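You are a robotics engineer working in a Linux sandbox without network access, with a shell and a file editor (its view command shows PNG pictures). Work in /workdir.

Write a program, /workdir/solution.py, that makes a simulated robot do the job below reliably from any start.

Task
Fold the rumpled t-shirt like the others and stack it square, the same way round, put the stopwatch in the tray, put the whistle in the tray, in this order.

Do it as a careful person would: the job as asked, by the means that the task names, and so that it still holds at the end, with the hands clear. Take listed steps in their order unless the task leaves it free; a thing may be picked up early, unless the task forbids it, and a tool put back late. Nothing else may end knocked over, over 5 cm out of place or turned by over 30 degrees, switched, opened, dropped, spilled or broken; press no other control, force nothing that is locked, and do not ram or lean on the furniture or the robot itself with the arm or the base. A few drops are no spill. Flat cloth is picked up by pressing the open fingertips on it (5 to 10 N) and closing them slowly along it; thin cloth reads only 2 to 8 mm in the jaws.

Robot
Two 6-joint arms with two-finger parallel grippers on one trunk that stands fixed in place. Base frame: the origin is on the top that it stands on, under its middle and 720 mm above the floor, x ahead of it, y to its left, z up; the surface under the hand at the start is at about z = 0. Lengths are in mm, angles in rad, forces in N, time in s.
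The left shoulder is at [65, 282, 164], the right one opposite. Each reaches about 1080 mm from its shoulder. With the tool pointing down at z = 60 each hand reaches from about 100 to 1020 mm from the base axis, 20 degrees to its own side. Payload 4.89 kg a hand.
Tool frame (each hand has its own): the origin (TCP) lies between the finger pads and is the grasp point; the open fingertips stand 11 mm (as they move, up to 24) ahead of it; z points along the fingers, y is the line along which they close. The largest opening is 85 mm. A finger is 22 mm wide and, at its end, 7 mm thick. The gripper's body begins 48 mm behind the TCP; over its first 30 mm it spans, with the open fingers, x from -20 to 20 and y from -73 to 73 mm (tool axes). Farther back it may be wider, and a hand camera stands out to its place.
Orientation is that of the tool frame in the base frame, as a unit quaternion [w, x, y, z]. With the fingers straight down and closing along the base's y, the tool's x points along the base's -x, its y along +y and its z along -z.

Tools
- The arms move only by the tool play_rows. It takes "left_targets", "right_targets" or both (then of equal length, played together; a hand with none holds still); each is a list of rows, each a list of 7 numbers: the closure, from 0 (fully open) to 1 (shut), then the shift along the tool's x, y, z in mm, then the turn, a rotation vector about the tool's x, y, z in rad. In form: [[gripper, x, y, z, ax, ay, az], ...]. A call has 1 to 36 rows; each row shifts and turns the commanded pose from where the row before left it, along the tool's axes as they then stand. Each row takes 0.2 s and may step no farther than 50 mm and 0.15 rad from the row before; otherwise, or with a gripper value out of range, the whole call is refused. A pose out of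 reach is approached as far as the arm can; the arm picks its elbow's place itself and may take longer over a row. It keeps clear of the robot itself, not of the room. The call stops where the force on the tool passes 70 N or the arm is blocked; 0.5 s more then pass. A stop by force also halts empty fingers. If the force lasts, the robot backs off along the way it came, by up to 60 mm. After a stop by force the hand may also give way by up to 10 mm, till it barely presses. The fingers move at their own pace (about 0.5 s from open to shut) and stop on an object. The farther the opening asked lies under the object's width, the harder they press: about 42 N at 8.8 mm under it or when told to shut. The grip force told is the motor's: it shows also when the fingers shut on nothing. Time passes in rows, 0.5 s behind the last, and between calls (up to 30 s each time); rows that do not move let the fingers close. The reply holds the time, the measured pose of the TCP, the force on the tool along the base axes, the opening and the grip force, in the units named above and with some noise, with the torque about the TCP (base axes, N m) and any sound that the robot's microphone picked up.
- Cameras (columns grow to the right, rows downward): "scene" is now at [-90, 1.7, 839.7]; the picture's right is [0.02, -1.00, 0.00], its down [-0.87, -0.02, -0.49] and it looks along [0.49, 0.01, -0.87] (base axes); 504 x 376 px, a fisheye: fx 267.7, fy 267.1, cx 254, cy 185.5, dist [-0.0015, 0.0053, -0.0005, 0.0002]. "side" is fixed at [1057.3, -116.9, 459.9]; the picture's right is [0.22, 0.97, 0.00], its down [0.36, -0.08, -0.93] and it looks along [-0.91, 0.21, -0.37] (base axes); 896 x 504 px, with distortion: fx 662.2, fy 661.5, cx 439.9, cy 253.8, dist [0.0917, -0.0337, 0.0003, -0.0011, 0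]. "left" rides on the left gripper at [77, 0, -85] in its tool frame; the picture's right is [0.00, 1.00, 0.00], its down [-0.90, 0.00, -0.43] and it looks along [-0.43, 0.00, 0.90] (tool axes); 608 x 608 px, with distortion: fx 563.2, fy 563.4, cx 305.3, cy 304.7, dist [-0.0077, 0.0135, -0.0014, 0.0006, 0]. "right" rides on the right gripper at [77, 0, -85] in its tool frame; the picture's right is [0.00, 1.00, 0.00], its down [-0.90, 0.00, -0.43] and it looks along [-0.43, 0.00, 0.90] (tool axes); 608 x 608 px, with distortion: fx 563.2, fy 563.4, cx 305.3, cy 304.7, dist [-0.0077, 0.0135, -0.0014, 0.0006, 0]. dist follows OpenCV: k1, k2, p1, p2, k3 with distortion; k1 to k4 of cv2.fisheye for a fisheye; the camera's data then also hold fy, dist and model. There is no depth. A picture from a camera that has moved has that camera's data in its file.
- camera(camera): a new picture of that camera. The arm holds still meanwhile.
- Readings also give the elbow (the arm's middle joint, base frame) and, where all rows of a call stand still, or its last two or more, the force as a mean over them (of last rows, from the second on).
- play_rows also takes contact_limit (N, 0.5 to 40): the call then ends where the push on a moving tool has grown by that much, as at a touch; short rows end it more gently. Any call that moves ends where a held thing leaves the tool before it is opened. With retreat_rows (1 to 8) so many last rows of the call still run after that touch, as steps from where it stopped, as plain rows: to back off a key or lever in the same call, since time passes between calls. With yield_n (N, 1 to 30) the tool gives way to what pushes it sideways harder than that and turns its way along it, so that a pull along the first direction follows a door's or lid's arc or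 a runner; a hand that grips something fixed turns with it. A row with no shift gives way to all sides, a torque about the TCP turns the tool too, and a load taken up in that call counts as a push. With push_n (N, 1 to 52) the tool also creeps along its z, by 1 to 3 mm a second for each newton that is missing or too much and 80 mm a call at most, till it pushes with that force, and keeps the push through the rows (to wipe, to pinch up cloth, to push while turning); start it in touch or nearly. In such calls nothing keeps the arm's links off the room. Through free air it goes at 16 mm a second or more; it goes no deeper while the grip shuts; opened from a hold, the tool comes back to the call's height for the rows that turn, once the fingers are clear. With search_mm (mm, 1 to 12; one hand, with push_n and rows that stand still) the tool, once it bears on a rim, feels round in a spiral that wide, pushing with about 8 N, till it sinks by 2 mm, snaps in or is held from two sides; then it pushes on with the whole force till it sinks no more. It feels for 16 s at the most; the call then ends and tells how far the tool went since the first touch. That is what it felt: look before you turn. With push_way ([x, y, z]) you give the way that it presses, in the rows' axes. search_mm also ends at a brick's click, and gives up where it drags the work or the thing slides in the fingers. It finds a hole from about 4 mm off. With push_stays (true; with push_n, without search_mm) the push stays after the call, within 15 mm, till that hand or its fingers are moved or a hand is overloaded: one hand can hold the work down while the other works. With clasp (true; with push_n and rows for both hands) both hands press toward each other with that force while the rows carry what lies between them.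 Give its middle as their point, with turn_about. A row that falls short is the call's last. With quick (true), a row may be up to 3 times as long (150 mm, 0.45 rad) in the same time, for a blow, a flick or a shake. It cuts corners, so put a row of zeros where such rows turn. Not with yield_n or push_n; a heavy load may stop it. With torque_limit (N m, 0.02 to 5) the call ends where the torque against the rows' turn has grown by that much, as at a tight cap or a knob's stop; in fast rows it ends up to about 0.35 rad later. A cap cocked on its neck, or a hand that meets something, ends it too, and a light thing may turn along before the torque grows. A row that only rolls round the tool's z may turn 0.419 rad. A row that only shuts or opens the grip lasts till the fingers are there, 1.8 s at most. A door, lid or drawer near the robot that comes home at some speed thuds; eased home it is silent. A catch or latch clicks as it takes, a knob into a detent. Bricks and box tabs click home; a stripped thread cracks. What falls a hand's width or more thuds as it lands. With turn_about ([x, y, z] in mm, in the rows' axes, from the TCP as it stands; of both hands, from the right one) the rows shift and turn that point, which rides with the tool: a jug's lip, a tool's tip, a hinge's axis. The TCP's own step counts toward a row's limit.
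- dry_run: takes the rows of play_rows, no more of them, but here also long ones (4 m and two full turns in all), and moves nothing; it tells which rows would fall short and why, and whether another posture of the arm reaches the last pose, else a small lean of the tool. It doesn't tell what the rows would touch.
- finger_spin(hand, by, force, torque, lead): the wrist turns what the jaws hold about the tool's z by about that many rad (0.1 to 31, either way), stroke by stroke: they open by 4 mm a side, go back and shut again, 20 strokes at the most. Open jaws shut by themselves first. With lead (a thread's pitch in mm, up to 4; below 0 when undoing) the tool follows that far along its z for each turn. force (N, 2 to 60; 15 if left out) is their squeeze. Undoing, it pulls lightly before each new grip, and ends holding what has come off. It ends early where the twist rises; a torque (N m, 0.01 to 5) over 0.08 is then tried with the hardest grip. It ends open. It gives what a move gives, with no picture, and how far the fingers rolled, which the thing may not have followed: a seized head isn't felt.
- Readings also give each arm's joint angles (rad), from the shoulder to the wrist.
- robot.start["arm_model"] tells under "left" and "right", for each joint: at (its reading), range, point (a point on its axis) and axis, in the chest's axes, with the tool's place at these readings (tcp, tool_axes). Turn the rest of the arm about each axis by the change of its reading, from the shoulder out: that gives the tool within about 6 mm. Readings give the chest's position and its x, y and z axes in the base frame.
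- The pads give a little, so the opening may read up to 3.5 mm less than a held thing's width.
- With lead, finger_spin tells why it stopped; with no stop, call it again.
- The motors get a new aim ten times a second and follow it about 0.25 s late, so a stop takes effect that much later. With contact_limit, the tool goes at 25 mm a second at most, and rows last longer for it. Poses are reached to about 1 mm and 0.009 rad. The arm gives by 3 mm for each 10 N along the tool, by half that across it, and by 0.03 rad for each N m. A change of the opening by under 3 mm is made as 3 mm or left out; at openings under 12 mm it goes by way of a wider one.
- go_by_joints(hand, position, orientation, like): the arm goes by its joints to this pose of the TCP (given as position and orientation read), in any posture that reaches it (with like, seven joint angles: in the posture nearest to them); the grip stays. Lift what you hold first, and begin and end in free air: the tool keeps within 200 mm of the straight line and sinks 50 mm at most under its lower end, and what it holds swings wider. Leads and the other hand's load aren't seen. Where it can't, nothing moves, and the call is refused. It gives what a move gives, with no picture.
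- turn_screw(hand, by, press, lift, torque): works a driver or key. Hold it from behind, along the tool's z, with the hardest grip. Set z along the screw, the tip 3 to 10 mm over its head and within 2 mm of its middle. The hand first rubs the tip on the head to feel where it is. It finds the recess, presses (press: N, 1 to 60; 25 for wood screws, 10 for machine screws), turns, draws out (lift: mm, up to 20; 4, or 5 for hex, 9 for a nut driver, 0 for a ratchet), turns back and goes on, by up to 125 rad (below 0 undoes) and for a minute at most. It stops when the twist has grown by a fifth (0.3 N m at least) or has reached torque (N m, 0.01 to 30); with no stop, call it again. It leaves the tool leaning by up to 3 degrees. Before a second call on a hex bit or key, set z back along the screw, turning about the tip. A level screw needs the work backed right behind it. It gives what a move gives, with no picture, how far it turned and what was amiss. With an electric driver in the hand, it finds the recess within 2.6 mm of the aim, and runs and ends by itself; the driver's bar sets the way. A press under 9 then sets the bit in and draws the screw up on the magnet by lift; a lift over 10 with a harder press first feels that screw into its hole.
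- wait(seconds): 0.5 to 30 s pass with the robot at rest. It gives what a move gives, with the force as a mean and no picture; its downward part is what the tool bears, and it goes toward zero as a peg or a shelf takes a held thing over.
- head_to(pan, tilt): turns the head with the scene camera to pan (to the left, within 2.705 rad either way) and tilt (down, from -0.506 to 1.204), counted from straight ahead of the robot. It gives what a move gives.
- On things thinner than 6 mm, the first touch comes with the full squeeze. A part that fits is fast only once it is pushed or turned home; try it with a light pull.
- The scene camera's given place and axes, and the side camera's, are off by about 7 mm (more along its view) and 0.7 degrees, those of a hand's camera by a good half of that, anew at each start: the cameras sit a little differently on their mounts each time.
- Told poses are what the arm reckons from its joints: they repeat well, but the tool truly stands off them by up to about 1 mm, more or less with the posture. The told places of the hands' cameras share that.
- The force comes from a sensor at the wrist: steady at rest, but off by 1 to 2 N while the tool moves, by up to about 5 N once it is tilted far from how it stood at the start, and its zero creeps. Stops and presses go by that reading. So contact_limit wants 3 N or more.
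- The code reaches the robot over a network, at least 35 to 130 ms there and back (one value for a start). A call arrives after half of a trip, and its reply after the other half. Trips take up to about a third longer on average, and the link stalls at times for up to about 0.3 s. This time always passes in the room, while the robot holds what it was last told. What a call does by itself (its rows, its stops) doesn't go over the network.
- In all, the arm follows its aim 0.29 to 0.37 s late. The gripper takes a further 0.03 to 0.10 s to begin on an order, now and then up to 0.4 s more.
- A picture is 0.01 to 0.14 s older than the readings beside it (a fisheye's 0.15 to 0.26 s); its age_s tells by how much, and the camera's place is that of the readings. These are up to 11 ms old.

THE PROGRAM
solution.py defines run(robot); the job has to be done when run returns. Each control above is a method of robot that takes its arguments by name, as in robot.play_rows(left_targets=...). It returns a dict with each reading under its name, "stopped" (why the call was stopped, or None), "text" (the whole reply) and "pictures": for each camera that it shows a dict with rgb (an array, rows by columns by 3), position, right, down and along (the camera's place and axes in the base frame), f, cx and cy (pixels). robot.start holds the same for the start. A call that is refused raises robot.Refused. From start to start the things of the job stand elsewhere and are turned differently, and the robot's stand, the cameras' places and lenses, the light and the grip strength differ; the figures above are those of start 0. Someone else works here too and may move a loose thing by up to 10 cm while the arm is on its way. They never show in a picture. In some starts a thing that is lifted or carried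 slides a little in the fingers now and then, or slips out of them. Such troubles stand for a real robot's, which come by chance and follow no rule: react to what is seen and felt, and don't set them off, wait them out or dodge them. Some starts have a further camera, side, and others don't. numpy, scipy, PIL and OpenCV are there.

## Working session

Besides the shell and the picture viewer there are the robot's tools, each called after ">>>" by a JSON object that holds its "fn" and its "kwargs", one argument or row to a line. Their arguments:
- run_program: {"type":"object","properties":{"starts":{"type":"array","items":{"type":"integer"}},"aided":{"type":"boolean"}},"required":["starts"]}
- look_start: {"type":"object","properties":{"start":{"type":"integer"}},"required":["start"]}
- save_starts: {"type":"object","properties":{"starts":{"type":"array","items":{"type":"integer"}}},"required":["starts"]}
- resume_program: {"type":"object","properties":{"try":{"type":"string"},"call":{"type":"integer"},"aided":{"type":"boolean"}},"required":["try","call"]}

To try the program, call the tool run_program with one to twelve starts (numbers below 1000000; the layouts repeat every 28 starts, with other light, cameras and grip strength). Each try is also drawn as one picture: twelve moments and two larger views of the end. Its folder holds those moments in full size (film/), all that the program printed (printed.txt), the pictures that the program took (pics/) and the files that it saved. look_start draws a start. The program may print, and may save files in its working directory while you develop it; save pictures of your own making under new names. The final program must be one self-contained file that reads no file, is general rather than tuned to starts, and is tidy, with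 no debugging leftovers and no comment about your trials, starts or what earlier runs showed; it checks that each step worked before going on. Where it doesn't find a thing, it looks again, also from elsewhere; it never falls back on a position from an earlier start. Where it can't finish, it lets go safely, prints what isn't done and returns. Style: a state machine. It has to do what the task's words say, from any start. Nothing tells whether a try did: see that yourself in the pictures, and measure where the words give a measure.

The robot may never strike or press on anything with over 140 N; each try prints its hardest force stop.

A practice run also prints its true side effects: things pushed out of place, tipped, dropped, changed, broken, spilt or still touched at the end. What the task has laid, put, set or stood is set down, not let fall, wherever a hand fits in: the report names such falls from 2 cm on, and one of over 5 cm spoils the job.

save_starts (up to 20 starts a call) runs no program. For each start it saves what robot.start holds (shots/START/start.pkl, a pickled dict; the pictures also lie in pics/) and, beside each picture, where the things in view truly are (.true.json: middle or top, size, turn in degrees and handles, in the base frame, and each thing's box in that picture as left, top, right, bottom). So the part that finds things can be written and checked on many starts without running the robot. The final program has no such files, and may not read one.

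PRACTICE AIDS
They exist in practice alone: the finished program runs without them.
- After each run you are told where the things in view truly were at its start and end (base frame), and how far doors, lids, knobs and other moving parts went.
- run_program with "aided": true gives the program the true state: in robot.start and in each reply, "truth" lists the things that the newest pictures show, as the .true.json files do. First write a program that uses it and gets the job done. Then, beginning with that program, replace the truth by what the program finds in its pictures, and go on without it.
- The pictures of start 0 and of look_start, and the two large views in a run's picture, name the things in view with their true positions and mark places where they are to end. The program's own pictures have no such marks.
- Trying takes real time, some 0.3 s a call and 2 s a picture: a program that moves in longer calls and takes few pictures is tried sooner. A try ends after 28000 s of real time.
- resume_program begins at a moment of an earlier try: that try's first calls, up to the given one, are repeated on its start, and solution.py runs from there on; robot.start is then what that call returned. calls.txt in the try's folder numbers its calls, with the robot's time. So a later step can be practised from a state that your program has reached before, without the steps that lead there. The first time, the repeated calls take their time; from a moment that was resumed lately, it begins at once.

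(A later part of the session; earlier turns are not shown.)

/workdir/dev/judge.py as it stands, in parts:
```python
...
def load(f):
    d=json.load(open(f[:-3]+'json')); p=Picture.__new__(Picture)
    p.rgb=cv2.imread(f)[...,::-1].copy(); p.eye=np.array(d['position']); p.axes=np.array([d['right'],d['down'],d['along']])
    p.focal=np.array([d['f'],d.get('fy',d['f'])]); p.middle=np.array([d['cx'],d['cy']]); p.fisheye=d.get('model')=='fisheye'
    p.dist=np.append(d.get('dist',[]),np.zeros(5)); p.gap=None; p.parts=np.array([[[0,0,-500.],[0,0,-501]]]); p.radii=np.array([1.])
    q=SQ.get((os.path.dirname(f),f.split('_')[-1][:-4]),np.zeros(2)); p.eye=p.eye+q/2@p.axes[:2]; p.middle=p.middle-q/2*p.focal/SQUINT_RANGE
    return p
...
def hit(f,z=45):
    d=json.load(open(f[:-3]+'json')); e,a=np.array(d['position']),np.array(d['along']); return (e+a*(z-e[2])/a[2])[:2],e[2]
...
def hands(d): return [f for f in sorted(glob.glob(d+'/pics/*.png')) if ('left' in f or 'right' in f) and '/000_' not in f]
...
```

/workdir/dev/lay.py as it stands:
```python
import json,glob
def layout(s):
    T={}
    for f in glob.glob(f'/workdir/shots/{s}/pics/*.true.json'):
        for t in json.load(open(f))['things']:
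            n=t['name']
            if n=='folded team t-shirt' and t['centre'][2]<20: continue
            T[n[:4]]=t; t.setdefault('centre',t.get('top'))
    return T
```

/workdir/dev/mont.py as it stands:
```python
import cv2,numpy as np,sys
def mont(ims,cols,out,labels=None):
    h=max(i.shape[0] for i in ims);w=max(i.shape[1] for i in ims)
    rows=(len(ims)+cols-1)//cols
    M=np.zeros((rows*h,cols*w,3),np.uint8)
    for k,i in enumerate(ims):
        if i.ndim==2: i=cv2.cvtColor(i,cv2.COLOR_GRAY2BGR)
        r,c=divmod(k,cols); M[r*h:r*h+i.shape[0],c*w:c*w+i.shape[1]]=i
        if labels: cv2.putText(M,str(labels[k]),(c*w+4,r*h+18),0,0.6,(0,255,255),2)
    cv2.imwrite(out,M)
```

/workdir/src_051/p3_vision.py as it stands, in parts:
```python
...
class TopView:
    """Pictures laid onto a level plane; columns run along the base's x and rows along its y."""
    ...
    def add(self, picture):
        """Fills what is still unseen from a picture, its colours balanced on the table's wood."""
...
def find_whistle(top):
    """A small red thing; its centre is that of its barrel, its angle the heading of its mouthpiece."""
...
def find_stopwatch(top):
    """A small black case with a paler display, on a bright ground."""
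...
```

View /workdir/v/a.png

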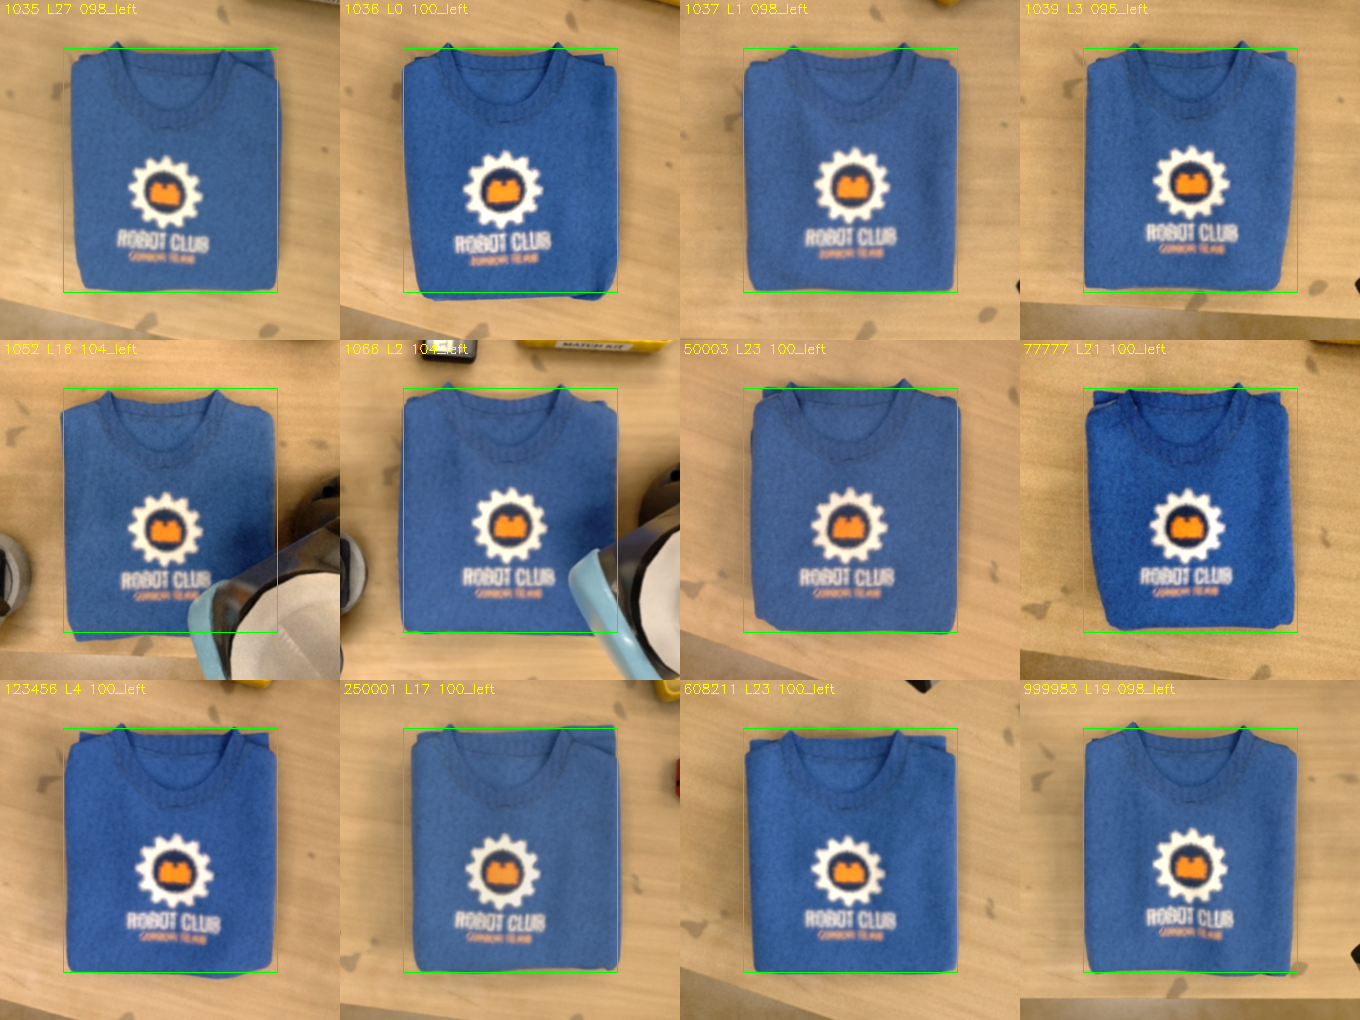

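```bash
cd /workdir && python3 - <<'E'
import sys; sys.path.insert(0,'dev')
from judge import *
ims=[]
def lab(im,t):
    im=cv2.resize(im,(270,270)); cv2.putText(im,t,(3,13),0,0.45,(0,255,255),1); return im
for s in (1052,1066):
    f=sorted(glob.glob(f'runs/051_start{s}/film/*'))[-1]; im=cv2.imread(f); h,w=im.shape[:2]
    ims.append(lab(im[int(h*.36):int(h*.86),int(w*.44):int(w*.44+h*.5)],f'{s} end'))
for s,n in ((1066,13),(50003,10),(123456,10)):
    H=hands(f'runs/051_start{s}')
    fs=H[-n-1:-1] if s!=1066 else H[-n-1:-1]
    if s!=1066: fs=fs[2:7]
    for f in fs:
        c,_=hit(f,9); top=TopView(c-170,c+170,1.0,9).add(load(f)); w=find_whistle(top); sw=find_stopwatch(top)
        print(s,os.path.basename(f),'whistle',w and w.centre.round(),'watch',sw and sw.centre.round())
        ims.append(lab(cv2.imread(f),f'{s} '+os.path.basename(f)[:-4]))
mont(ims,5,'v/a.png')
E
```

```text
1066 112_right.png whistle None watch [ 254. -131.]
1066 114_right.png whistle None watch [ 250. -131.]
1066 116_right.png whistle None watch [ 250. -131.]
1066 124_right.png whistle [ 299. -423.] watch [ 275. -169.]
1066 126_right.png whistle None watch [ 276. -168.]
1066 128_right.png whistle None watch [ 273. -168.]
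1066 131_right.png whistle None watch [ 274. -167.]
1066 136_right.png whistle None watch None
1066 141_right.png whistle [ 295. -427.] watch [ 301. -261.]
1066 146_right.png whistle [ 299. -424.] watch None
1066 148_right.png whistle [ 306. -430.] watch None
1066 150_right.png whistle [ 306. -430.] watch None
1066 156_right.png whistle [ 316. -328.] watch None
50003 129_left.png whistle [408. 302.] watch None
50003 131_left.png whistle [410. 304.] watch [394. 434.]
50003 137_right.png whistle None watch [228. 325.]
50003 140_left.png whistle [389. 228.] watch None
50003 142_left.png whistle [391. 232.] watch None
123456 126_left.png whistle [227. 311.] watch [228. 172.]
123456 129_left.png whistle [228. 310.] watch None
123456 135_left.png whistle None watch [229. 176.]
123456 137_left.png whistle [239. 396.] watch None
123456 140_left.png whistle [239. 396.] watch None
```

View /workdir/v/a.png

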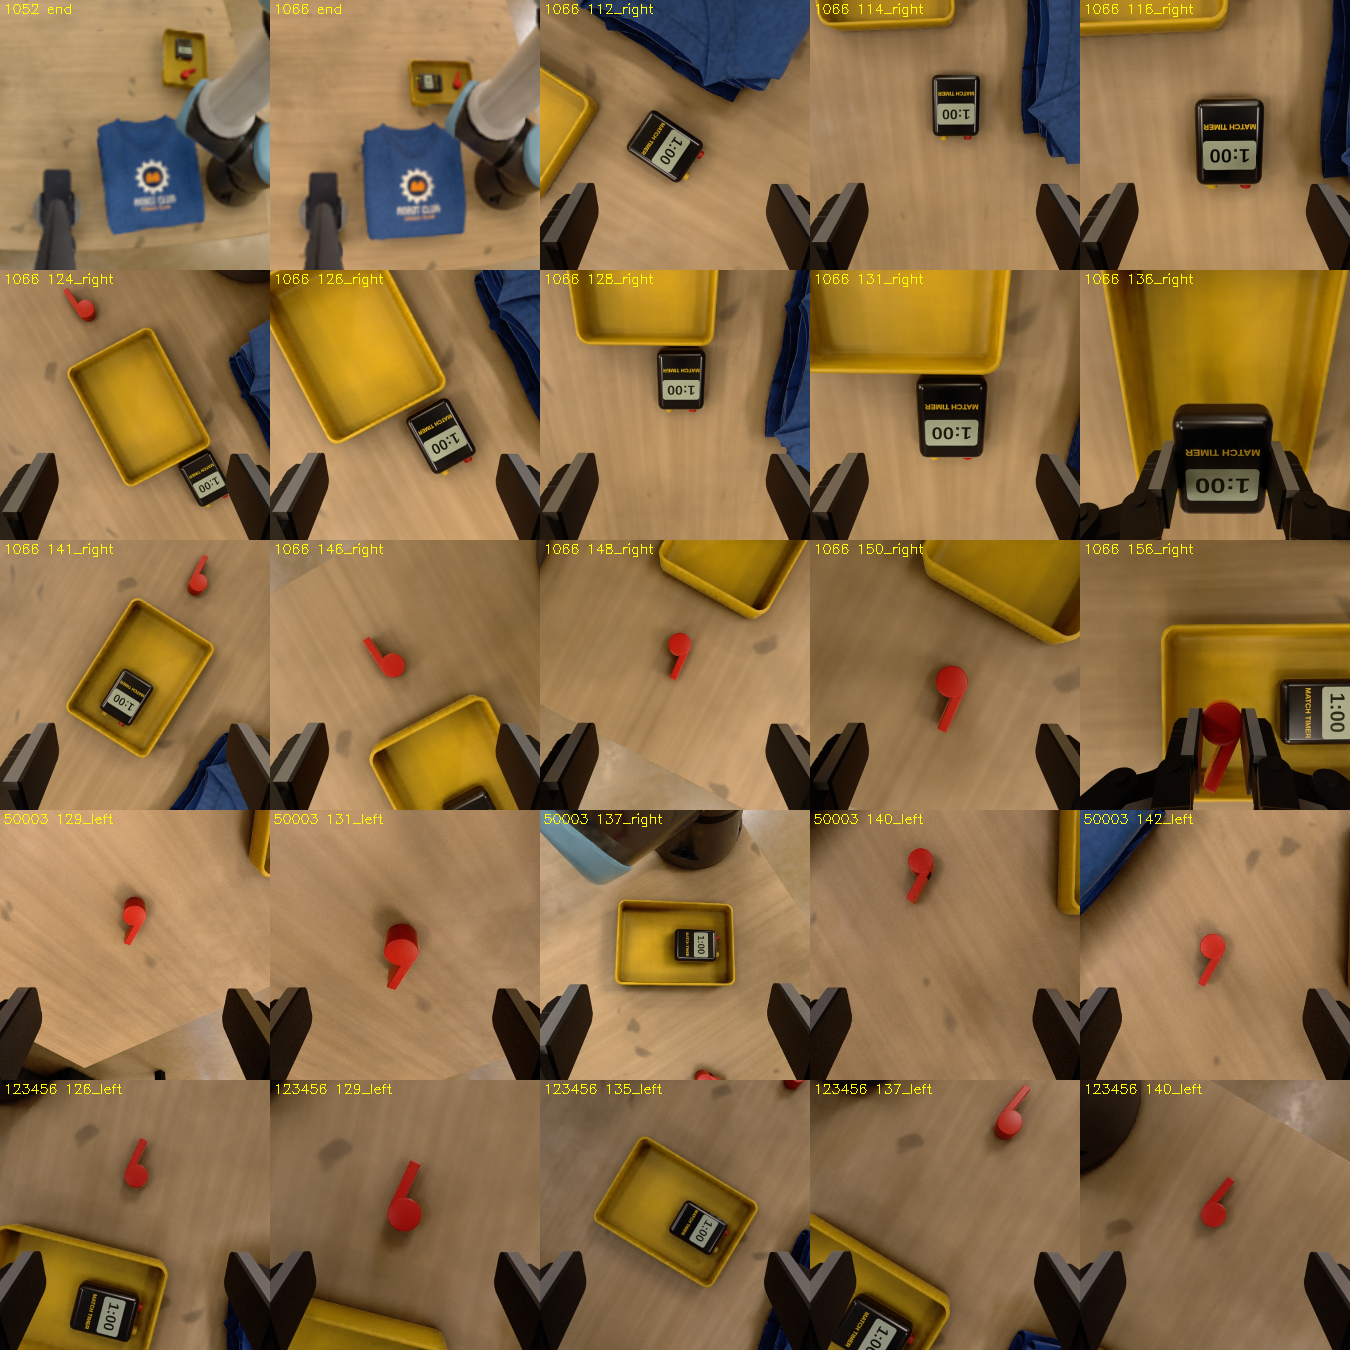

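```bash
cd /workdir && cmp solution.py runs/051_start999983/solution.py && echo identical && rm solution_051.bak && grep -n -E '^(import|from) |print\(' solution.py
```

```text
identical
5:import contextlib
6:import itertools
7:import math
8:from collections import Counter, namedtuple
10:import cv2
11:import numpy as np
12:from scipy.spatial import cKDTree
13:from scipy.spatial.transform import Rotation
1382:                print(f"Setback in {state}: {setback}")
1390:                print(f"Not done: the {name} isn't {goal}")
```

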